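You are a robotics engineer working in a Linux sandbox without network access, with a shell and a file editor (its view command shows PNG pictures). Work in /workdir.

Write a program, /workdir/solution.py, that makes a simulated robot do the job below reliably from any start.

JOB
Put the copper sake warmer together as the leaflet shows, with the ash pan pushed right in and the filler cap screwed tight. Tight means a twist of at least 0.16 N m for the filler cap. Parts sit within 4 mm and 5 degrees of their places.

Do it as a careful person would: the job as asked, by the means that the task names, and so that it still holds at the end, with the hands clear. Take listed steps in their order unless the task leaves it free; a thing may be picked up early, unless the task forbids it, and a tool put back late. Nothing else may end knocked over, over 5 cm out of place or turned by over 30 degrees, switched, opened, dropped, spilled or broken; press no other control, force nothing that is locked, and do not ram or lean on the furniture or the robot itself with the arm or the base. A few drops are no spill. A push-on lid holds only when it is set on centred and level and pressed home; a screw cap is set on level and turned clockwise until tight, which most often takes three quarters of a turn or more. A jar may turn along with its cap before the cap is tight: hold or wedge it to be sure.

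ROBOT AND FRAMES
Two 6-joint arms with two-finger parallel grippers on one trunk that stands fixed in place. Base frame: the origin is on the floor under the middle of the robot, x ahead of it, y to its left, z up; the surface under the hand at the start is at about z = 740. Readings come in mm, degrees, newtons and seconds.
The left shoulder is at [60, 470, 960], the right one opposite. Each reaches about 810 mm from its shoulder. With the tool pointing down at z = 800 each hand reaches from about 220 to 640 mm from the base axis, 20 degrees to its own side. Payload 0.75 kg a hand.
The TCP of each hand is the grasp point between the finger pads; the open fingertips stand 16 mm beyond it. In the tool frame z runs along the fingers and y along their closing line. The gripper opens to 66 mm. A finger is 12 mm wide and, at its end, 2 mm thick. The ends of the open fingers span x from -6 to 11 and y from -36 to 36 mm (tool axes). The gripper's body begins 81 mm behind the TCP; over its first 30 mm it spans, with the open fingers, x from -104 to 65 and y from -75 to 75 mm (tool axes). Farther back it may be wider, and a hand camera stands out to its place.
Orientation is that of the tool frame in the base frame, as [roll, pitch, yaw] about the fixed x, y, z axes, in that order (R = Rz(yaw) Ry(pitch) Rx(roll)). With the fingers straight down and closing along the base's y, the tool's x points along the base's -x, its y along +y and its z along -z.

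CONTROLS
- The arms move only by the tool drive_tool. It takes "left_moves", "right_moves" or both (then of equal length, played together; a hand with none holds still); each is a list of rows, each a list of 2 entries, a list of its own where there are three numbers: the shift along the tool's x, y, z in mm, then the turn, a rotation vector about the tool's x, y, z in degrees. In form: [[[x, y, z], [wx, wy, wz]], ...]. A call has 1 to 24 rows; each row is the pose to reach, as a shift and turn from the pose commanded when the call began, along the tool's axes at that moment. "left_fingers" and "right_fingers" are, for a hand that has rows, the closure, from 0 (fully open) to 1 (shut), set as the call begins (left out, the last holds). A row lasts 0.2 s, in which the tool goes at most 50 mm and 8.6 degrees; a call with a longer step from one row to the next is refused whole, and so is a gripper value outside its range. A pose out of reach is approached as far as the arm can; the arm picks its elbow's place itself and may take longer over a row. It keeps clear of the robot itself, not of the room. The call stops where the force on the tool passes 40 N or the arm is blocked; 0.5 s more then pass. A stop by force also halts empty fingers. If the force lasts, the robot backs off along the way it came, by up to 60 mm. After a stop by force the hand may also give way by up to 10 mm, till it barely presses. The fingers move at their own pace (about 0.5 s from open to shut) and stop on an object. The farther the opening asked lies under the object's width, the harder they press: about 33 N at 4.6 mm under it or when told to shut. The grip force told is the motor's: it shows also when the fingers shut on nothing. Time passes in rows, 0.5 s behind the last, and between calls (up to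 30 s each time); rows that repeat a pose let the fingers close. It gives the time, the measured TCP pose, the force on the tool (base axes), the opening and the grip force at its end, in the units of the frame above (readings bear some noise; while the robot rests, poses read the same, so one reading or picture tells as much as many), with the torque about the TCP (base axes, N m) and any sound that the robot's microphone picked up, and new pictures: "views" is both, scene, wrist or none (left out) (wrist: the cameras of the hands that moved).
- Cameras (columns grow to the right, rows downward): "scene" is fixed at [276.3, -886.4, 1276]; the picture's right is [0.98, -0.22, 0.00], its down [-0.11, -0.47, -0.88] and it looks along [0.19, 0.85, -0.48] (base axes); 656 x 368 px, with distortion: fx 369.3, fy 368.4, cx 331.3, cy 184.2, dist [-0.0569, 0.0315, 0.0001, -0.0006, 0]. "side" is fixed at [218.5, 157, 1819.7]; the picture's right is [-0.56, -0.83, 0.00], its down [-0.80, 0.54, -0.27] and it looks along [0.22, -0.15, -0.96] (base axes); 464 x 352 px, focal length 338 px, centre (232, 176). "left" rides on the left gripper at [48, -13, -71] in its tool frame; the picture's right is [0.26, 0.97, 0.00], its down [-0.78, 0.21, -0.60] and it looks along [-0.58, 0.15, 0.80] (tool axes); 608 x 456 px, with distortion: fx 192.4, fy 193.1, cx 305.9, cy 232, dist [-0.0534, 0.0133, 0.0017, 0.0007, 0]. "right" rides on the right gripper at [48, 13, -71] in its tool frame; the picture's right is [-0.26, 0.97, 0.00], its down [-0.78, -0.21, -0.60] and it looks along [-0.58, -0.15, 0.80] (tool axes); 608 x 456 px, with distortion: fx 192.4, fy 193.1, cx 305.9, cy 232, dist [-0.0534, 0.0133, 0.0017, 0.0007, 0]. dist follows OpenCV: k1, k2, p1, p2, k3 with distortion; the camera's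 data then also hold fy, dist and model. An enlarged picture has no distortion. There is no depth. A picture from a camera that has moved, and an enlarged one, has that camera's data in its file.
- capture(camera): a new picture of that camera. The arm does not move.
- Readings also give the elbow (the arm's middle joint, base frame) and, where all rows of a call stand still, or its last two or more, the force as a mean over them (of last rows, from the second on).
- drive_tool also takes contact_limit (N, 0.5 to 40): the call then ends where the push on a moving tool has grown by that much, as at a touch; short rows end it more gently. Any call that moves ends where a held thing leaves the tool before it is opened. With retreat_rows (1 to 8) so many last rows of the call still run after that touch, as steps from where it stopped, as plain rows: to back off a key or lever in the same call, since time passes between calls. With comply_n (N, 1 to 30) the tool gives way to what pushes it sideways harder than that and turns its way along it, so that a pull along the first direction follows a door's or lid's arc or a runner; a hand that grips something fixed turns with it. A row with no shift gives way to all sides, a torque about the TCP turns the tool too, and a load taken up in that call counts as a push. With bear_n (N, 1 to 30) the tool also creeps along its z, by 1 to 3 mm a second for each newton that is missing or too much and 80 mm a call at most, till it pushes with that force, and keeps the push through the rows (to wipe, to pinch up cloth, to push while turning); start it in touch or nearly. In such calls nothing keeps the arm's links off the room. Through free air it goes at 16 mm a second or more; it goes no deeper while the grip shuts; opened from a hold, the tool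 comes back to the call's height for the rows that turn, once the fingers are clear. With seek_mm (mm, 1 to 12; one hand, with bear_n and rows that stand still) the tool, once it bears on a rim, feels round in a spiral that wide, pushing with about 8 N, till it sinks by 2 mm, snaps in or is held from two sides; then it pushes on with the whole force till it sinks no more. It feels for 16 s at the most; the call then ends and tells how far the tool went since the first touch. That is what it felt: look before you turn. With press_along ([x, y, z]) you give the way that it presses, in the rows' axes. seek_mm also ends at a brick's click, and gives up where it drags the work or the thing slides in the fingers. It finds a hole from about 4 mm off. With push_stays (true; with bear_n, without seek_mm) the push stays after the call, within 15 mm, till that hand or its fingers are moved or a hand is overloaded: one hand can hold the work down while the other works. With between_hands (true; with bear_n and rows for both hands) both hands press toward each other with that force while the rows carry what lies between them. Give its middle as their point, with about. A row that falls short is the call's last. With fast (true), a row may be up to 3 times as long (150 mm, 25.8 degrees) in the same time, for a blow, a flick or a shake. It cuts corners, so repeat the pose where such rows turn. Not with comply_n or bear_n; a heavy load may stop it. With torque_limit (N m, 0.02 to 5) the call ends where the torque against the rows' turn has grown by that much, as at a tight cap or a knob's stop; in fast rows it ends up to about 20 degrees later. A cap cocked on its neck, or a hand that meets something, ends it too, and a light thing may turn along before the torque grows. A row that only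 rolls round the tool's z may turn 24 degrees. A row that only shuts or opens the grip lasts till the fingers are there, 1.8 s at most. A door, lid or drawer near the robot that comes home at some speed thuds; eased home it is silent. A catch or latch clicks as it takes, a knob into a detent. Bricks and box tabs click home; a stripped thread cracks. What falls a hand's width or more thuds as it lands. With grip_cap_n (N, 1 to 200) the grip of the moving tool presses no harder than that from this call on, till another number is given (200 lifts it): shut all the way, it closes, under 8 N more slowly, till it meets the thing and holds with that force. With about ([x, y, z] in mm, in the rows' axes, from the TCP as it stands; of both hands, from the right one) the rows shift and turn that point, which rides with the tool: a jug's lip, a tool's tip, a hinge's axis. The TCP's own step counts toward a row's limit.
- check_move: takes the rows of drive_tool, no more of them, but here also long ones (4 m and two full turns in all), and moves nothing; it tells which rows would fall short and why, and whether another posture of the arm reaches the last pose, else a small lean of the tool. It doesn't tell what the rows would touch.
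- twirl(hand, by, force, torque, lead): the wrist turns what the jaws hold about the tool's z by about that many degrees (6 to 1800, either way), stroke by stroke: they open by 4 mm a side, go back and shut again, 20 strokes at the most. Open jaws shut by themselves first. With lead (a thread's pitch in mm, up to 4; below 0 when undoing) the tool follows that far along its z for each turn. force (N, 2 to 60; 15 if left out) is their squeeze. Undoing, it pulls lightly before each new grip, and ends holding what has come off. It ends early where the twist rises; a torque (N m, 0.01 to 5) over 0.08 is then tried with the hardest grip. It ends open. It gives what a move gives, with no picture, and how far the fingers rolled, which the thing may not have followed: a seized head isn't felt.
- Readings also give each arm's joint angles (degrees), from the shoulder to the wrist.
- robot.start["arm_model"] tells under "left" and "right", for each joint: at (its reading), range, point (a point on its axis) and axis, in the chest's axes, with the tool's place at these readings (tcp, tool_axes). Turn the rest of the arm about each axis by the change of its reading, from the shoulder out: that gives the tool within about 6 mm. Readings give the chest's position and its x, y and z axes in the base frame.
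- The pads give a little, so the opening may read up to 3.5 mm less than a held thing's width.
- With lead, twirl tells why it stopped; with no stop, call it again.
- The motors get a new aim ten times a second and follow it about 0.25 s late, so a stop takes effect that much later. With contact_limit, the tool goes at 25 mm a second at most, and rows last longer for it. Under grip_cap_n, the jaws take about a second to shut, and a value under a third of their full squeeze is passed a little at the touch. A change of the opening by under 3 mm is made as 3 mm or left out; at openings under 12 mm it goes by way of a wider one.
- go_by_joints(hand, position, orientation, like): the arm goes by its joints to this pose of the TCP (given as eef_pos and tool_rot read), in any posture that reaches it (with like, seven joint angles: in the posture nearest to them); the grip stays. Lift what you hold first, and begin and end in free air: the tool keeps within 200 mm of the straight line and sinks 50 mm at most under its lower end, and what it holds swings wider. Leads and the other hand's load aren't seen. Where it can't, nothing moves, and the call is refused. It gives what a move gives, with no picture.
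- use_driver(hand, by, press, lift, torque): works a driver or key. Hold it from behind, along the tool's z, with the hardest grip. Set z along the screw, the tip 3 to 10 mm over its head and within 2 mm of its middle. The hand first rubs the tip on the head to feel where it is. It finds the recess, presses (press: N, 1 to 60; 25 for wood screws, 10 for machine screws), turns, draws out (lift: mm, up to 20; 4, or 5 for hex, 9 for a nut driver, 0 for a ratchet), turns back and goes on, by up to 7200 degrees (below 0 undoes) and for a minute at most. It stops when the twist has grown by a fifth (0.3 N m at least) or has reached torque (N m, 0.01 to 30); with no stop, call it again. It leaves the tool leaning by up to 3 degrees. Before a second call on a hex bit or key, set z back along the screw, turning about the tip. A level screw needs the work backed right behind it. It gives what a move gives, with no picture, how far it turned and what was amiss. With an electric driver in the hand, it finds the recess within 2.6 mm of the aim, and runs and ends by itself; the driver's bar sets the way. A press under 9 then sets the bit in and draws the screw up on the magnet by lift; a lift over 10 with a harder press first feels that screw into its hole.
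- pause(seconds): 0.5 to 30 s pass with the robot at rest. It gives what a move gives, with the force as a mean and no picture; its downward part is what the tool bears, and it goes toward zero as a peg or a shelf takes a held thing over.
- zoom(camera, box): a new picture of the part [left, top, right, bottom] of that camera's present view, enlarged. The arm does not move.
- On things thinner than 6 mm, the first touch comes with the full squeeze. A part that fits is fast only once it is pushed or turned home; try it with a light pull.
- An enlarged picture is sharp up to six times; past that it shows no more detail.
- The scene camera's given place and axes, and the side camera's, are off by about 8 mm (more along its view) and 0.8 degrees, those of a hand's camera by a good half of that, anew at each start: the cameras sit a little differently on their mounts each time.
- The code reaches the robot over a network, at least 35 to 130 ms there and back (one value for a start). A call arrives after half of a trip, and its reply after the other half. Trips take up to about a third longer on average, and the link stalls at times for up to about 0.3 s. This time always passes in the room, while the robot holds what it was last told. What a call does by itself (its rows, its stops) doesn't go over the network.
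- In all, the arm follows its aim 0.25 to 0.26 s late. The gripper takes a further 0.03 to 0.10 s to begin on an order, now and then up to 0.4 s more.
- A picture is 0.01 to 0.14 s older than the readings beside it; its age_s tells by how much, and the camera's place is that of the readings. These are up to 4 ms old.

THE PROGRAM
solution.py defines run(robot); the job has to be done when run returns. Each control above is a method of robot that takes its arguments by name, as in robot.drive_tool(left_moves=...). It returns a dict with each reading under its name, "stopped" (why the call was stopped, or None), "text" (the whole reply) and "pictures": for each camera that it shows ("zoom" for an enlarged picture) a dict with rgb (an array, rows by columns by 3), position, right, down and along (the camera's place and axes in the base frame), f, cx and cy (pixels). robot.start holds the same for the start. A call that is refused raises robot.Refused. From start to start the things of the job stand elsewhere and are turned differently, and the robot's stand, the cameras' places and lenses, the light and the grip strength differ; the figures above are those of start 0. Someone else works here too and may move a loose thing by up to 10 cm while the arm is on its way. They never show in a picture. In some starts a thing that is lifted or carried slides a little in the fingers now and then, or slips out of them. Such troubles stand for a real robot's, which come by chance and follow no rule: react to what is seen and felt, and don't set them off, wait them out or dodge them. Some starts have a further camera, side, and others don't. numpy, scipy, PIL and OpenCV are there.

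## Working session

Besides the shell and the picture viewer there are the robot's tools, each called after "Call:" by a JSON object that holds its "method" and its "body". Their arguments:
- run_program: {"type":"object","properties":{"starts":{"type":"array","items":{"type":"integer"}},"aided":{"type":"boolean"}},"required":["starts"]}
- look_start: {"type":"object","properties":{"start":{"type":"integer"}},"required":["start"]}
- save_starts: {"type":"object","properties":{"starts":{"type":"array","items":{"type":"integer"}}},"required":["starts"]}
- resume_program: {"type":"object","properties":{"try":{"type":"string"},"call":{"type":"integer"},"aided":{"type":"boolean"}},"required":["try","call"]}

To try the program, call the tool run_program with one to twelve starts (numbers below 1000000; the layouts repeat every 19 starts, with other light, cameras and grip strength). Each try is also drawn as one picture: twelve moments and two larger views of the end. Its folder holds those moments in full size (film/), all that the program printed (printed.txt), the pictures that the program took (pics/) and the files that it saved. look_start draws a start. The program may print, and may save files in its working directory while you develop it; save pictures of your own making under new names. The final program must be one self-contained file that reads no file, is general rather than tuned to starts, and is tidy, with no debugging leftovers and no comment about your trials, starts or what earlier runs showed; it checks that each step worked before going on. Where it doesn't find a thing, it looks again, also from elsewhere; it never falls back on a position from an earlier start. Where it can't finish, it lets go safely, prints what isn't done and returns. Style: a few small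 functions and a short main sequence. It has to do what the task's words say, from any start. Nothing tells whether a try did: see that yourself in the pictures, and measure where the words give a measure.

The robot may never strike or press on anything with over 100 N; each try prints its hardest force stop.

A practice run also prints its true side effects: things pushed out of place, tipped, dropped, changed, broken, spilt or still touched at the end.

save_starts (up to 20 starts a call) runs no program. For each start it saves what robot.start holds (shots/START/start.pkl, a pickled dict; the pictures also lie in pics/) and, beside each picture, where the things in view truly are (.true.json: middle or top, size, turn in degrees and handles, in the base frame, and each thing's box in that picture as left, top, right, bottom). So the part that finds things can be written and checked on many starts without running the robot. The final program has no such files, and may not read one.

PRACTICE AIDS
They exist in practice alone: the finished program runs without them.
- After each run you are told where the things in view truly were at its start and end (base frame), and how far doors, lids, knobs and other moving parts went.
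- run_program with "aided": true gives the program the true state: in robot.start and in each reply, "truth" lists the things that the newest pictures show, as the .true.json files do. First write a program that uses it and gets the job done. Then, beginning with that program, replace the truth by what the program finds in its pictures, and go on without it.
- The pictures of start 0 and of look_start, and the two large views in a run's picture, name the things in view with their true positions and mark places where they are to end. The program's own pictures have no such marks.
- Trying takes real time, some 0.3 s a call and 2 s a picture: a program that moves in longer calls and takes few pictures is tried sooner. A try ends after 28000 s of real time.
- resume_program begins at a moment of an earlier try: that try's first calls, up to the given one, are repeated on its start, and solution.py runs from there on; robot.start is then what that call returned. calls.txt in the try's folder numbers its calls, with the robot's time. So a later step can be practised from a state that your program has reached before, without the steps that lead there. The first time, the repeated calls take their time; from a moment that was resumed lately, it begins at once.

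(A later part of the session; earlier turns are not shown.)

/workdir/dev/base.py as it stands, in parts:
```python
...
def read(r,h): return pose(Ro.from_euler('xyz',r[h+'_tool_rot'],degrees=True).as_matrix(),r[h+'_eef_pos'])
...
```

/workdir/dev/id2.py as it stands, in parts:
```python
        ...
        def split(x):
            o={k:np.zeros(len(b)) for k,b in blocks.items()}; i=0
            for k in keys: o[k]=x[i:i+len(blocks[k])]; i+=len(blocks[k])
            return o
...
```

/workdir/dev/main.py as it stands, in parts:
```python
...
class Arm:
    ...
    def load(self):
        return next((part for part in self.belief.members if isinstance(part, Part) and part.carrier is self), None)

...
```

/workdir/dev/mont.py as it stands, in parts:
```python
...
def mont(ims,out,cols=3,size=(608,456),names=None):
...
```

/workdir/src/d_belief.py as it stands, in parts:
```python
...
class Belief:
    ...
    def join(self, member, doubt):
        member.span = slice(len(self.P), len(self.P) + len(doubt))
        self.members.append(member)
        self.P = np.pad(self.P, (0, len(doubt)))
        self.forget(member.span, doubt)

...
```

```bash
cd /workdir && sed -n 641,870p solution.py
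```

```text
class Arm:
    """An arm whose readings are off by errors of its joints, their sag, its stand, and a passing rest."""
    STEADY = (1.5, 1.5, 1.5, 3, 2.5, 3) + (0.1, 0.1, 0.3, 0.3) + (5, 5, 5, 1, 1, 0.01)
    PASSING = (0.7, 0.7, 0.7, 0.15, 0.15, 0.15)
    MOUNT = (3, 3, 6, 0.6, 0.6, 0.6)
    FRICTION = np.array([0.12, 0.3, 0.45, 0.12, 0.15, 0.12])
    GIVE = np.degrees(np.degrees(0.001 / np.array([43, 265, 227, 78, 37, 10])))
    FLEX = np.array([0.4, 0.4, 0.4, 0.03, 0.03, 0.03])
    GAIN, TRUST = 20, 1.5

    def __init__(self, robot, belief, name):
        self.robot, self.belief, self.name = robot, belief, name
        model, picture = robot.start["arm_model"][name], robot.start["pictures"][name]
        joints = np.array(model["point"] + [model["tcp"]])[[1, 3, 5, 7]]
        self.shoulder = joints[0] + robot.start["chest position"]
        self.upper, self.fore, self.hand = norm(np.diff(joints, axis=0), axis=1)
        self.errors, self.reading, self.pressing = np.zeros(22), None, 0
        belief.join(self, self.STEADY + self.PASSING)
        self.note(robot.start)
        self.command, self.mount = self.reading, inv(self.reading) @ camera_pose(picture)
        self.lens = picture["f"], np.array([picture["cx"], picture["cy"]])
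        self.picture_size, self.drawn = np.array(picture["rgb"].shape[1::-1]), self.opening
        self.camera = Thing(belief, None, self, self.mount, self.MOUNT)
        self.fingers = Thing(belief, finger_shape(self.opening), self, pose(), (1, 1, 1.5, 0.3, 0.3, 0.3))

    def note(self, reply):
        reading = pose(reply[self.name + "_eef_pos"])
        reading[:3, :3] = Rotation.from_euler("xyz", reply[self.name + "_tool_rot"], degrees=True).as_matrix()
        roll, self.wrist = -np.sign(self.shoulder[1]) * np.array(reply[self.name + "_joint angles"])[[4, 6]]
        self.latest, self.opening = (reading, roll), reply[self.name + "_width"]
        self.recall(*self.latest)

    def recall(self, reading, roll):
        """Takes a tool pose and a forearm roll as the present ones; the passing errors fade with the way gone."""
        way = 0 if self.reading is None else norm(twist(self.reading, reading) * [1, 1, 1, 3, 3, 3])
        keep = np.exp(-way / 120)
        self.belief.forget(slice(self.span.stop - 6, self.span.stop), self.PASSING, keep)
        self.errors[-6:] *= keep
        self.reading, self.roll = reading, roll

    def limbs(self, T):
        """The elbow, which is up, the wrist, and the axis across the arm."""
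        wrist = T[:3, 3] - self.hand * T[:3, 2]
        reach, out = norm(wrist - self.shoulder), unit(wrist - self.shoulder)
        across = unit(np.cross(UP, out))
        ahead = (self.upper ** 2 - self.fore ** 2 + reach ** 2) / 2 / reach
        rise = np.sqrt(max(self.upper ** 2 - ahead ** 2, 400))
        return self.shoulder + ahead * out + rise * np.cross(out, across), wrist, across

    def posture(self, T):
        """The sine of the wrist's least bend on the way down to T, and the last joint's angle there."""
        elbow, wrist, across = self.limbs(T)
        axis = np.cross(unit(wrist - elbow), T[:3, 2])
        return norm(axis - min(0, axis @ across) * across), np.degrees(np.arccos(unit(axis) @ T[:3, 1]))

    def swivel(self, T):
        """How far the hand at T is turned out of the arm's plane, seen from above."""
        return (heading(T[:, 1]) - heading(T[:3, 3] - self.shoulder) + 90) % 360 - 180

    def neutral(self, T):
        """The hand high over the pose T, hanging in the arm's plane."""
        point = np.maximum(T[:3, 3], (-np.inf, -np.inf, 1030))
        return self.within_reach(tool_pose(point, heading(point - self.shoulder), 10))

    def jacobian(self, T):
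        """The tool's twist for one degree of each joint."""
        elbow, wrist, across = self.limbs(T)
        forearm = unit(wrist - elbow)
        hinge, now = np.cross(forearm, T[:3, 2]), pose(turn=forearm * self.roll)[:3, :3] @ across
        axes = np.array([UP, across, across, forearm, unit(hinge * np.sign(hinge @ now) + 0.05 * now), T[:3, 2]])
        points = np.array([self.shoulder, self.shoulder, elbow, wrist, wrist, wrist])
        return np.vstack([np.radians(np.cross(axes, T[:3, 3] - points)).T, axes.T])

    def error_model(self, reading):
        J = self.jacobian(reading)
        return np.c_[J, (J * J[2])[:, 1:5], adjoint(pose(self.shoulder - reading[:3, 3])), np.eye(6)]

    @property
    def world(self):
        return twisted(self.reading, self.error_model(self.reading) @ self.errors)

    @property
    def load(self):
        return next((part for part in self.belief.members if isinstance(part, Part) and part.carrier is self), None)

    def grips(self, part):
        return self.opening > part.hold.width - 4.5

    def influence(self):
        G = np.zeros((6, len(self.belief.P)))
        G[:, self.span] = adjoint(pose(self.world[:3, 3])) @ self.error_model(self.reading)
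        return G

    def correct(self, d):
        self.errors += d

    def as_read(self, T):
        """What the arm will read when it truly stands at T."""
        guess = twisted(T, -self.error_model(T) @ self.errors)
        return twisted(T, -self.error_model(guess) @ self.errors)

    def slack(self, T):
        """How much farther the arm could stretch from the pose T."""
        wrist = T[:3, 3] - self.hand * T[:3, 2] - self.shoulder
        return min(self.upper + self.fore - 6 - norm(wrist), norm(wrist[:2]) - 170)

    def within_reach(self, T):
        """The pose, drawn toward the shoulder as far as need be."""
        inward = pose(2 * unit((self.shoulder - T[:3, 3]) * [1, 1, 0]))
        while self.slack(T) < 0 and norm((T[:3, 3] - self.shoulder)[:2]) > 400:
            T = inward @ T
        return T

    def call(self, control, **arguments):
        reply = getattr(self.robot, control)(**arguments)
        for arm in self.belief.members:
            if isinstance(arm, Arm):
                arm.note(reply)
                if reply["stopped"]:
                    arm.command, arm.pressing = arm.reading, 0
        if abs(self.opening - self.drawn) > 0.3:
            self.fingers.shape, self.drawn = finger_shape(self.opening), self.opening
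        return reply

    def send(self, poses, **options):
        rows = []
        for before, T in zip([self.command] + poses, poses):
            way = twist(before, T)
            steps = int(max(norm(way[:3]) / 48, norm(way[3:]) / 8.3)) + 1
            rows += [gap(self.command, twisted(before, way * (k + 1) / steps)) for k in range(steps)]
        self.command = poses[-1]
        return self.call("drive_tool", **{self.name + "_moves": np.reshape(rows, (-1, 2, 3)).tolist()}, **options)

    def move(self, goal, speed=130, force=None):
        """Goes straight to a true pose. Without a force to exert, it has to get there."""
        start, way = self.world, twist(self.world, goal)
        legs = int(max(norm(way[:3]), 5.5 * norm(way[3:])) / (3.3 * speed)) + 1
        for leg in range(legs):
            aim = twisted(start, way * (leg + 1) / legs)
            stopped = self.glide(aim, speed, force)
            if self.load and not self.grips(self.load):
                raise Missing(self.load)
            if force is None and (stopped or norm(twist(self.world, aim)[:3]) > 30):
                raise Setback(f"the {self.name} arm does not get through")

    def glide(self, goal, speed, force):
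        """One call's way. Each joint's aim leads it by its friction, and by the force to exert."""
        start, way = self.reading, twist(self.reading, self.as_read(goal))
        share = np.linspace(0, 1, min(21, int(max(norm(way[:3]), 5.5 * norm(way[3:])) / speed * 5 + 3)))
        path = [twisted(start, way * s) for s in share - 0.5 * np.sin(2 * np.pi * share) / (2 * np.pi)]
        lead, aims, turned = solve(self.jacobian(start), twist(start, self.command)), [], 0
        for before, T in zip(path, path[1:]):
            J = self.jacobian(T)
            step, friction = solve(J, twist(before, T)), self.FRICTION + [0, 0.056 * abs(J[2, 1]), 0, 0, 0, 0]
            lead, turned = np.clip(lead + self.GAIN * step, -friction, friction), turned + step
            aims.append(twisted(T, J @ (lead if force is None else lead + self.GIVE * (force @ J[:3]))))
        if self.pressing or force is not None:
            pressing, passing = 0 if force is None else norm(force), slice(self.span.stop - 6, self.span.stop)
            self.belief.P[passing, passing] += np.diag(self.FLEX * (4 + abs(pressing - self.pressing))) ** 2
            self.pressing = pressing
        stopped = self.send(aims + aims[-1:])["stopped"]
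        if force is None and not stopped:
            J = self.jacobian(self.reading)
            seen = np.clip(solve(J, twist(self.reading, self.command)), -friction, friction)
            trust = np.minimum(1, abs(turned) / self.TRUST)
            self.command = twisted(self.reading, J @ (seen + trust * (lead - seen)))
        return stopped

    def unwind(self):
        """Takes a wrist that has turned over back to its usual posture, high over the table."""
        T = self.neutral(self.reading)
        orientation = Rotation.from_matrix(T[:3, :3]).as_euler("xyz", degrees=True).tolist()
        self.call("go_by_joints", hand=self.name, position=T[:3, 3].tolist(), orientation=orientation,
                  like=self.robot.start[self.name + "_joint angles"])
        self.command = self.reading

    def spin(self, angle, step=12, **options):
        """Turns the last joint alone, clockwise as seen from behind the fingers."""
        turns = [*np.linspace(0, angle, int(abs(angle) / step) + 2)[1:].tolist(), float(angle)]
        self.command = self.command @ pose(turn=UP * angle)
        rows = [[[0, 0, 0], [0, 0, turn]] for turn in turns]
        return self.call("drive_tool", **{self.name + "_moves": rows}, **options)

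    def travel(self, goal, height):
        """Goes to a pose by way of the given height; a slanting hand goes higher, to keep its wrist bent.

        A wide turn passes through the neutral poses, as the shorter way round may lead into the last joint's stop.
        """
        start = self.world
        turn = self.swivel(goal) - self.swivel(start)
        sweep = heading(goal[:3, 3] - self.shoulder) - heading(start[:3, 3] - self.shoulder)
        for T in (start, goal):
            if T is goal and max(abs(turn), abs(turn + sweep)) > 150:
                self.move(self.neutral(start))
                self.move(self.neutral(goal))
            rise = max(height, 680 + 7 * tilt_of(T)) - T[2, 3]
            if rise > 15:
                self.move(self.within_reach(raised(T, rise)))
        self.move(self.within_reach(goal))

    def grip(self, opening):
        self.send([self.command] * 4, **{self.name + "_fingers": float(np.clip(1 - opening / 66, 0, 1))})

    def view(self, points=None):
        """A picture enlarged onto some points of the base frame, or of all that lies before the fingers."""
        f, centre = self.lens
        middle, width = centre - [0, 0.42 * f], 2.1 * f
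        if points is not None:
            seen = apply(inv(self.camera.world), points)
            pixels = np.clip(seen[:, :2] / np.maximum(seen[:, 2:], 20) * f + centre, 0, 2 * centre)
            middle = (pixels.min(0) + pixels.max(0)) / 2
            width = np.clip((np.ptp(pixels, axis=0) * [1, 4 / 3]).max() + 30, 100, 1.9 * centre[0])
        half = width * np.array([0.5, 0.375])
        middle = np.clip(middle, half, np.maximum(half, self.picture_size - half))
        box = [int(edge) for edge in np.r_[middle - half, middle + half]]
        picture = self.robot.zoom(camera=self.name, box=box)["pictures"]["zoom"]
        self.latest = camera_pose(picture) @ inv(self.mount), self.roll
        self.recall(*self.latest)
        return View(picture, self)


# ---------------------------------------------------------------- looking

SAFE = 980  # a height at which the fingers clear everything
# Where the left hand takes its pictures, as x, y, z, yaw and tilt; the right hand mirrors it.
ROUND_A_PLACE = ((-50, 10, 1000, -10, 10), (-50, 70, 1000, -30, 0), (-50, -30, 1000, 15, 5))
STATIONS = ((430, 40, 1050, -10, 35), (370, 40, 1000, -35, 0), (520, 140, 1020, 15, 20),
            (400, 240, 1020, -45, 25), (550, 330, 1000, -10, 20), (370, 330, 1000, 10, 5))
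```

```bash
cd /workdir && sed -n 871,1065p solution.py; cat dev/mont.py
```

```text
class Scene:
    def __init__(self, robot):
        self.robot, self.belief, self.whim, self.ends = robot, Belief(), 0, None
        self.arms = self.left, self.right = left, right = [Arm(robot, self.belief, name) for name in ("left", "right")]
        walls = [Hold((-113, 6, 113), 90, 26, 46), Hold((121, -15, 110), 90, 8.6, 30)]
        walls += [Hold((x, -66, 110), way, 8, 30) for x, way in ((2, 180), (40, 180), (20, 0), (60, 0))]
        handle = [Hold((0, y, 13), 90, 16, 34, tilts) for y, tilts in ((-44, range(15)), (-38, range(15, 70)))]
        frame = [Hold((0, y, 60), 90, 54, 66) for y in (0, -30)]
        legs = [Hold(apply(pose((-22, 50.1 * side, 17), way * UP), (2, 0, 0)), way, 5.5, 24, range(45, 70))
                for side in (-1, 1) for way in -side * np.arange(-5, 90, 10)]
        dial = [Hold((0, 0, 80), way, 36, 50) for way in range(0, 360, 10)]
        self.body = Part("body", right, body_shape(), TOP, walls, 360)
        self.cover = Part("bath cover", right, cover_shape(), 10, [Hold((-15, -28.8, 21), 180, 13.4, 34)], 360)
        self.pan = Part("ash pan", left, pan_shape(), 26, handle, 360, tilts=(20, 25, 30))
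        self.grill = Part("grill", left, grill_shape(), 64, frame + legs, 180, tilts=range(0, 45, 5))
        self.pot = Part("fire pot", left, pot_shape(), 76, [Hold((0, 0, 70), 0, 56, 66)])
        self.beakers = [Part("beaker", right, beaker_shape(), 116, [Hold((0, 0, 103), 0, 48, 62)]) for _ in range(2)]
        self.lids = [Part("beaker lid", right, lid_shape(), 12, [Hold((0, 0, 23), 0, 14, 34)]) for _ in range(2)]
        self.briquette = Part("briquette", left, briquette_shape(), 46, [Hold((0, 0, 42), 0, 44, 60)])
        self.thermometer = Part("thermometer", left, thermometer_shape(), 83, dial, foot=3.5, tilts=STEEP_TILTS)
        self.cap = Part("filler cap", right, cap_shape(), 18, [Hold((-2.2, 0, 11), 0, 32, 50)], tilts=[0])
        self.cover.seated = cover_shape(seated=True)
        self.grill.stances += fallen_grill()
        self.thermometer.stances += fallen_thermometer(self.thermometer)
        for part in (self.pot, self.briquette, *self.beakers):
            part.stances += fallen_drum(part)
        self.parts = [member for member in self.belief.members if isinstance(member, Part)]

    def known(self):
        return [part for part in self.parts if part.found]

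    def screens(self, arm, but):
        camera, things = arm.camera.world, self.known() + [self.left.fingers, self.right.fingers]
        return [(thing.shape, inv(thing.world) @ camera) for thing in things if thing is not but]

    def compare(self, view, thing, least=25):
        """Fits a thing in a view. Gives the share of its edges that match, and what there is to learn."""
        camera = view.arm.camera
        G = inv(adjoint(thing.world)) @ (thing.influence() - camera.influence())
        prior = inv(camera.world) @ thing.world
        found = best_fit(view, thing.shape, prior, G @ self.belief.P @ G.T, self.screens(view.arm, thing), least)
        if found is None:
            return None, None
        depth = 0.004 * np.r_[inv(prior)[:3, 3], 0, 0, 0]
        return found[1], (G, gap(prior, found[0]), found[2], np.outer(depth, depth) + 0.05 ** 2 * np.eye(6))

    def match(self, view, thing, enough=0.4, least=25):
        """Corrects the belief by a thing in a view, if it is there."""
        share, lesson = self.compare(view, thing, least)
        if share is None or share < enough:
            return False
        self.belief.learn(*lesson)
        view.T = view.arm.camera.world
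        return True

    def replay(self, views):
        """Goes through earlier views, each with its arm as it was read then."""
        for view in views:
            view.arm.recall(*view.reading)
            view.T = view.arm.camera.world
            yield view
        for arm in self.arms:
            arm.recall(*arm.latest)

    def support(self, part, views):
        """How well the nearest views bear out the part's pose."""
        middle = part.world[:3, 3] + UP * part.level
        views = sorted((view for view in views if view.shows(middle)), key=lambda view: norm(view.T[:3, 3] - middle))
        shares = [self.compare(view, part)[0] for view in self.replay(views[:4])]
        shares = [share for share in shares if share is not None]
        return (sum(shares) + 0.1) / (len(shares) + 0.3)

    def vacant(self, T):
        return all(outside(other.corners, T[:2, 3]) > 12 for other in self.known() if other.carrier is None)

    def discover(self, part, tours, enough, stances=1):
        """Searches each tour's views for a part on the table, and takes the best sighting if that is good."""
        part.found, blur, sightings = False, 2 if part is self.body else 1, []
        for fallen, views in itertools.product(range(stances), tours):
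            part.assume(fallen)
            places = [spot for spot in spots(views, part, (200, -640), (320, 640), blur) if self.vacant(spot[1])]
            for merit, T in places[:int(6 + 8 * self.whim)]:
                part.stand(T, 6 * blur)
                sightings.append((merit / 2 + self.support(part, views), (fallen, views, T)))
        score, sighting = best(sightings)
        if score > enough:
            part.found, (fallen, views, T) = True, sighting
            part.assume(fallen)
            part.stand(T, 6 * blur)
            for view in self.replay(views):
                self.match(view, part)
        return part.found

    def tour(self, arm, stations):
        """Pictures from several stations, each matched with the things that are known."""
        views, side = [], np.sign(arm.shoulder[1])
        for x, y, z, yaw, tilt in stations + self.whim * RANDOM.uniform(-1, 1, 5) * (15, 25, 0, 10, 0):
            arm.travel(tool_pose((x, y * side, z), yaw * side, tilt), SAFE)
            views.append(arm.view())
            for thing in [arm.fingers] + self.known():
                self.match(views[-1], thing, 0.55)
        return views

    def survey(self):
        """Finds the body, learns the arms' errors from it, and finds the other parts and the table's ends."""
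        views = []
        for arm in self.arms:
            self.clear_for(arm)
            for station in STATIONS:
                views += self.tour(arm, [station])
                if not self.body.found:
                    self.discover(self.body, [views[-1:]], 0.6)
        for view in self.replay(views):
            self.match(view, self.body, 0.55)
        for part in self.parts:
            if not (part.found or self.discover(part, [views], 0.65)):
                self.search(part)
        self.ends = table_ends(views, np.vstack([part.corners for part in self.parts]))

    def openness(self, part, views, end):
        """Whether the front or back end of a lying part is its mouth, which has a deep shadow inside the rim."""
        rim, vote = Shape().ring(0.9 * part.level, 0), 0
        for view in self.replay(views):
            T = inv(view.T) @ part.world @ part.frame @ pose(UP * (1 + end) * part.shape.corners[:, 0].max())
            points = visible(view, rim, T, self.screens(view.arm, part))[:, :3]
            if len(points) == len(rim.edges) and end * unit(inv(T)[:3, 3])[2] > 0.15:
                inner, outer = sample(view.rgb, view.pixels(apply(T, [0.72 * points, points]))).mean(2) + 0.5
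                vote += 0.35 - np.percentile(inner, 15) / np.median(outer)
        return vote

    def search(self, part):
        """Looks for a part at and round its last place, then all over the table, first with the nearer hand."""
        part.found, last = False, part.world[:3, 3]
        for arm in sorted((arm for arm in self.arms if not arm.load), key=lambda arm: norm(arm.shoulder - last)):
            self.clear_for(arm)
            x, y, z = np.clip(last * (1, np.sign(arm.shoulder[1]), 1) - TABLE * UP, (400, -50, 0), (650, 500, 70))
            near = self.tour(arm, np.add(ROUND_A_PLACE, (x, y, z, 0, 0)))
            part.found = isinstance(part.carrier, Part) and self.support(part, near) > 0.46
            if part.found or self.discover(part, [near], 0.75):
                return
            views = near + self.tour(arm, np.add(STATIONS, (-20, 40, 0, 10, 5)))
            if self.discover(part, [near, views], 0.62, len(part.stances)):
                hollow = part.fallen and part in (self.pot, *self.beakers)
                if hollow and self.openness(part, views, 1) < self.openness(part, views, -1):
                    part.stand(part.world @ pose(turn=180 * UP), 4)
                return
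        part.stand(pose(last), 20)
        raise Setback(f"the {part.name} is not to be found")

    def clear_for(self, worker):
        """Takes every arm but the worker out of the way."""
        for arm in self.arms:
            rest = tool_pose((300, arm.shoulder[1], 1050), 0, 0)
            if arm is not worker and norm(twist(arm.world, rest)[:3]) > 80:
                arm.travel(rest, SAFE)

    def recognise(self, view, thing, doubt, enough, needed):
        """Matches a thing that may have moved a little or, if much of it shows and fits clearly better, a lot."""
        before, trials = self.belief.P, []
        for widen, least, handicap in ((doubt, 14, 0), (4, 65, 0.06), (12, 65, 0.1)):
            self.belief.P = before.copy()
            thing.loosen(widen)
            share, lesson = self.compare(view, thing, least)
            if share is not None:
                trials.append((share - handicap, (self.belief.P, lesson)))
                if share > 0.6:
                    break
        share, choice = best(trials)
        self.belief.P = choice[0] if share >= enough else before
        if share >= enough:
            self.belief.learn(*choice[1])
        elif needed or len(trials) > 1:
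            raise Missing(thing)

    def look(self, arm, part, points, doubt=1.0, enough=0.4, host=None):
        """Corrects the belief by a close picture of a part, and of a host with all that it sits in, if they show."""
        view, hosts = arm.view(points), []
        while host is not None:
            host, hosts = host.carrier, [host] + hosts
        self.match(view, arm.fingers)
        for thing in sorted(hosts + [part], key=lambda thing: isinstance(thing.carrier, Part)):
            if thing is part or thing.carrier is None:
                self.recognise(view, thing, doubt, enough, thing is part)
            else:
                thing.loosen(0.1)
                self.match(view, thing, enough, 14)
        return view


# ---------------------------------------------------------------- handling

PINCH = np.array([2.2, 0, 11])
STAND = (186, 855)  # x and z of the front edge of the robot's stand, with a margin


import cv2,numpy as np,sys
def mont(ims,out,cols=3,size=(608,456),names=None):
    r=[]
    for k,i in enumerate(ims):
        s=min(size[0]/i.shape[1],size[1]/i.shape[0]); i=cv2.resize(i,None,fx=s,fy=s,interpolation=cv2.INTER_AREA if s<1 else cv2.INTER_CUBIC)
        c=np.zeros((size[1],size[0],3),np.uint8); i=i[:size[1],:size[0]]; c[:i.shape[0],:i.shape[1]]=i
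        if names is not None: cv2.putText(c,str(names[k]),(4,16),0,0.55,(0,255,255),1,cv2.LINE_AA)
        r.append(c)
    while len(r)%cols: r.append(r[0]*0)
    cv2.imwrite(out,np.vstack([np.hstack(r[i:i+cols]) for i in range(0,len(r),cols)]))
if __name__=='__main__':
    mont([cv2.imread(f) for f in sys.argv[3:]],sys.argv[1],int(sys.argv[2]),names=[f.split('/')[-1] for f in sys.argv[3:]])
```

```bash
cd /workdir && cat > dev/searches.py <<'E'
import glob,json,sys,os
for d in sorted(glob.glob('runs/108_start*')):
    fs=sorted(glob.glob(d+'/pics/*_zoom.json'))
    js=[json.load(open(f)) for f in fs]
    f0=js[0]['f']
    wide=[abs(j['f']-f0)<0.03*f0 and abs(j['cx']-js[0]['cx'])<25 and abs(j['cy']-js[0]['cy'])<25 for j in js]
    runs=[];k=0
    while k<len(wide):
        if wide[k]:
            e=k
            while e<len(wide) and wide[e]: e+=1
            runs.append((k,e)); k=e
        else: k+=1
    print(d,open(d+'/printed.txt').read().replace('Trying again, as','').replace('\n',' '))
    print('   ',[(os.path.basename(fs[max(k-1,0)])[:3],os.path.basename(fs[k])[:3],e-k) for k,e in runs if e-k>=2])
E
python3 dev/searches.py
```

```text
runs/108_start123  the ash pan is not where it was.  the filler cap is not where it was. 
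    [('004', '004', 12), ('044', '052', 3), ('137', '150', 3)]
runs/108_start124  the beaker is not where it was. 
    [('004', '004', 12), ('452', '464', 3)]
runs/108_start125 
    [('004', '004', 12)]
runs/108_start126  the ash pan is not where it was.  the grill is not where it was. 
    [('004', '004', 12), ('042', '049', 3), ('153', '165', 3)]
runs/108_start127  the beaker lid is not where it was. 
    [('004', '004', 12), ('094', '105', 3)]
runs/108_start128  the hand does not get to the grill. 
    [('004', '004', 12)]
runs/108_start129  the filler cap is not where it was. 
    [('004', '004', 12), ('095', '102', 3)]
runs/108_start130 
    [('004', '004', 12)]
runs/108_start131  the body is not where it was. 
    [('004', '004', 12), ('177', '183', 3)]
runs/108_start132  the beaker is not where it was. 
    [('004', '004', 12), ('490', '500', 3)]
runs/108_start133 
    [('004', '004', 12)]
runs/108_start134  the beaker lid is not where it was. 
    [('004', '004', 12), ('070', '078', 3)]
```

```bash
cd /workdir && python3 - <<'E'
import sys,glob,cv2
sys.path.insert(0,'dev')
from mont import mont
cases=[(123,44),(123,137),(124,452),(126,42),(126,153),(127,94),(129,95),(131,177),(132,490),(134,70)]
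ims=[];names=[]
for s,c in cases:
    fs=sorted(glob.glob(f'runs/108_start{s}/pics/*_zoom.png'))
    k=[i for i,f in enumerate(fs) if f.split('/')[-1].startswith('%03d'%c)][0]
    for i in (k-1,k,k+1):
        ims.append(cv2.imread(fs[i])); names.append(f'{s}:{fs[i].split("/")[-1][:3]}')
mont(ims,'dev/retries108.png',6,(300,225),names)
E
```

```text
(no output)
```

View /workdir/dev/retries108.png

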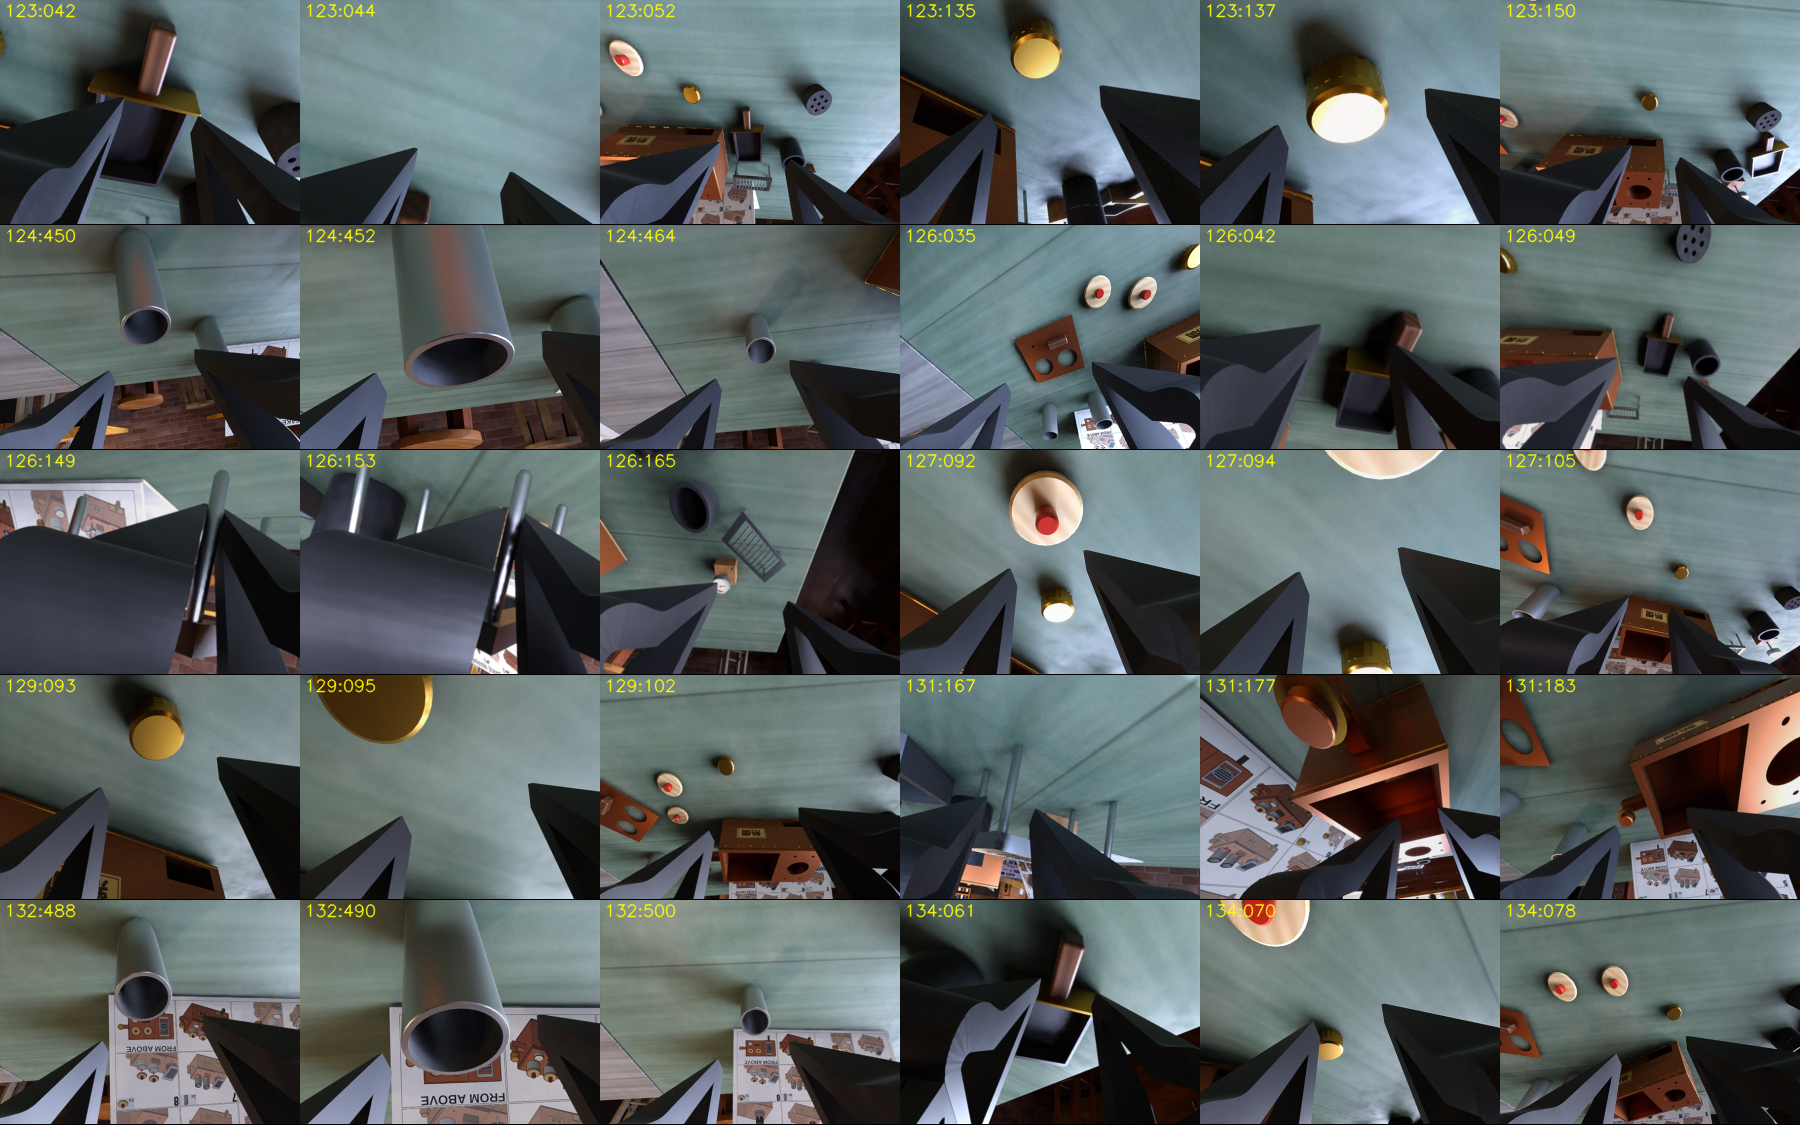

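```bash
cd /workdir && for x in "123 135 151" "124 450 465" "132 488 501" "129 93 103" "125 30 30"; do set -- $x; echo "== $1"; awk -v a=$2 -v b=$3 '$1>=a-1 && $1<=b {if(p) printf "%s:%s(%.1f) ", $1,$4,$2-p; p=$2}' runs/108_start$1/calls.txt; echo; done; python3 - <<'E'
import sys,glob,cv2
sys.path.insert(0,'dev')
from mont import mont
ims=[];names=[]
for s,c in [(126,165),(131,177),(128,0)]:
    fs=sorted(glob.glob(f'runs/108_start{s}/pics/*_zoom.png'))
    if not c: continue
    k=[i for i,f in enumerate(fs) if f.split('/')[-1].startswith('%03d'%c)][0]
    for i in range(k,k+4):
        ims.append(cv2.imread(fs[i])); names.append(f'{s}:{fs[i].split("/")[-1][:3]}')
mont(ims,'dev/retries108b.png',4,(400,300),names)
E
```

```text
== 123
135:drive_tool(2.0) 136:zoom(0.1) 137:drive_tool(1.7) 138:drive_tool(1.6) 139:drive_tool(2.0) 140:zoom(0.1) 141:drive_tool(1.9) 142:drive_tool(3.2) 143:drive_tool(2.2) 144:zoom(0.1) 145:drive_tool(2.0) 146:drive_tool(1.2) 147:drive_tool(1.6) 148:drive_tool(1.8) 149:zoom(0.1) 150:drive_tool(5.4) 151:drive_tool(2.4) 
== 124
450:drive_tool(1.2) 451:zoom(0.1) 452:drive_tool(1.3) 453:zoom(0.0) 454:drive_tool(1.9) 455:zoom(0.1) 456:drive_tool(1.5) 457:drive_tool(1.8) 458:drive_tool(1.7) 459:drive_tool(1.8) 460:drive_tool(1.2) 461:drive_tool(2.4) 462:drive_tool(1.7) 463:zoom(0.1) 464:drive_tool(1.7) 465:drive_tool(1.4) 
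== 132
488:drive_tool(2.0) 489:drive_tool(1.8) 490:drive_tool(1.9) 491:drive_tool(1.8) 492:drive_tool(1.3) 493:drive_tool(2.0) 494:drive_tool(1.8) 495:zoom(0.2) 496:drive_tool(2.7) 497:drive_tool(1.4) 498:drive_tool(4.5) 499:drive_tool(2.2) 500:zoom(0.1) 501:drive_tool(1.9) 
== 129
93:drive_tool(1.7) 94:drive_tool(1.3) 95:drive_tool(1.6) 96:drive_tool(2.2) 97:zoom(0.2) 98:drive_tool(2.0) 99:drive_tool(2.1) 100:drive_tool(2.2) 101:zoom(0.1) 102:drive_tool(2.0) 103:drive_tool(1.3) 
== 125
30:drive_tool(4.4) 
```

View /workdir/dev/retries108b.png

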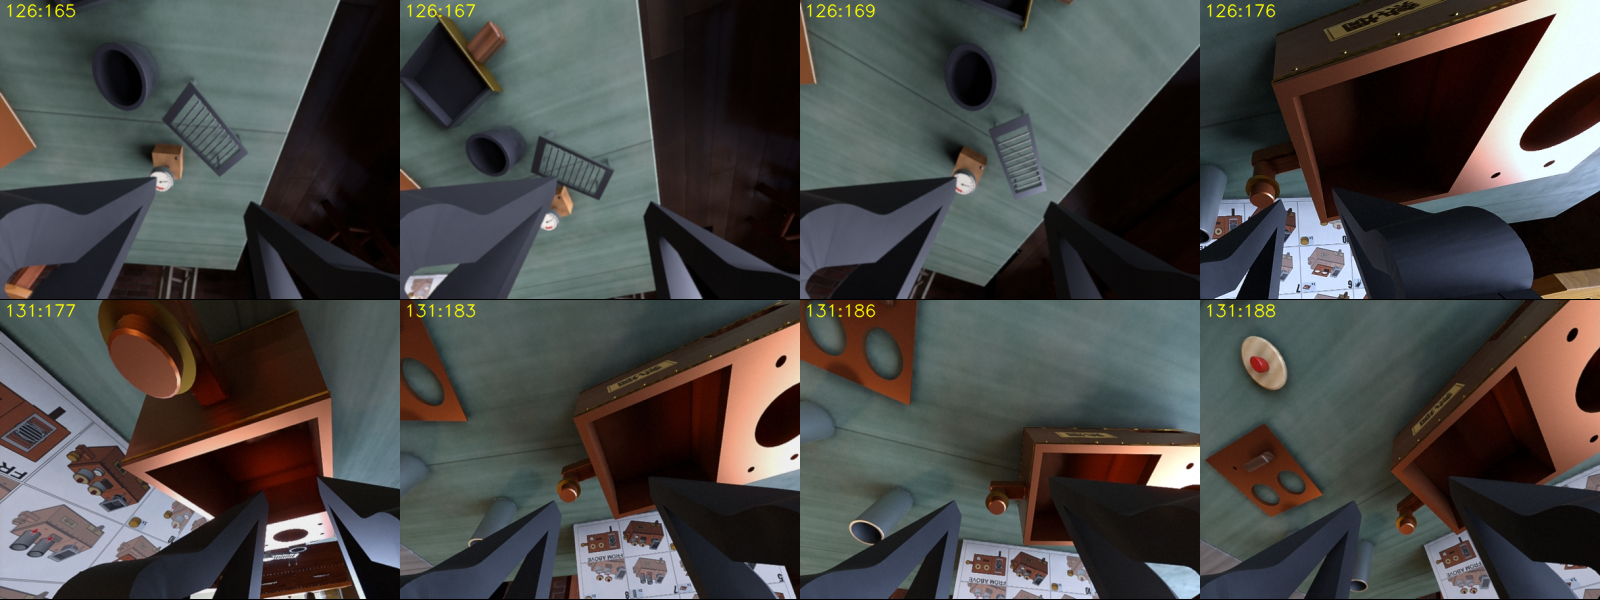

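```bash
cd /workdir && python3 - <<'E'
import glob
for s,c in [(123,137),(124,452),(132,490),(126,153),(129,95),(127,94),(123,44)]:
    fs=sorted(glob.glob(f'runs/108_start{s}/pics/*_zoom.png'))
    k=[i for i,f in enumerate(fs) if f.split('/')[-1].startswith('%03d'%c)][0]
    L=[l.split() for l in open(f'runs/108_start{s}/calls.txt') if l.split() and l.split()[0].isdigit()]
    z=[i for i,l in enumerate(L) if l[3]=='zoom']
    print(s,c,len(fs),len(z),' '.join('%s(%.1f)'%(L[i][3][0],float(L[i][1])-float(L[i-1][1])) for i in range(z[k],z[k+1]+1)))
E
```

```text
123 137 207 207 z(0.2) d(1.7) d(1.6) d(2.2) d(1.2) d(1.6) d(1.8) d(2.0) d(3.2) d(3.2) d(4.2) z(0.1)
124 452 204 204 z(0.0) d(1.9) d(1.2) d(1.1) d(1.6) d(2.2) d(1.1) d(1.6) d(1.8) d(1.3) d(2.2) z(0.1)
132 490 200 200 z(0.1) d(2.1) d(1.6) d(2.5) d(1.2) d(1.8) d(1.9) d(1.4) d(1.7) z(0.1)
126 153 197 197 z(0.1) d(2.7) d(1.2) d(2.6) d(1.8) d(1.2) d(2.7) d(1.8) d(2.4) d(4.2) z(0.1)
129 95 189 189 z(0.1) d(1.4) d(1.7) d(1.8) d(2.2) d(2.7) z(0.1)
127 94 198 198 z(0.0) d(1.5) d(1.6) d(1.8) d(2.2) d(3.0) d(3.0) d(2.8) d(2.8) z(0.1)
123 44 207 207 z(0.0) d(1.5) d(1.6) d(1.8) d(2.2) d(1.8) z(0.1)
```

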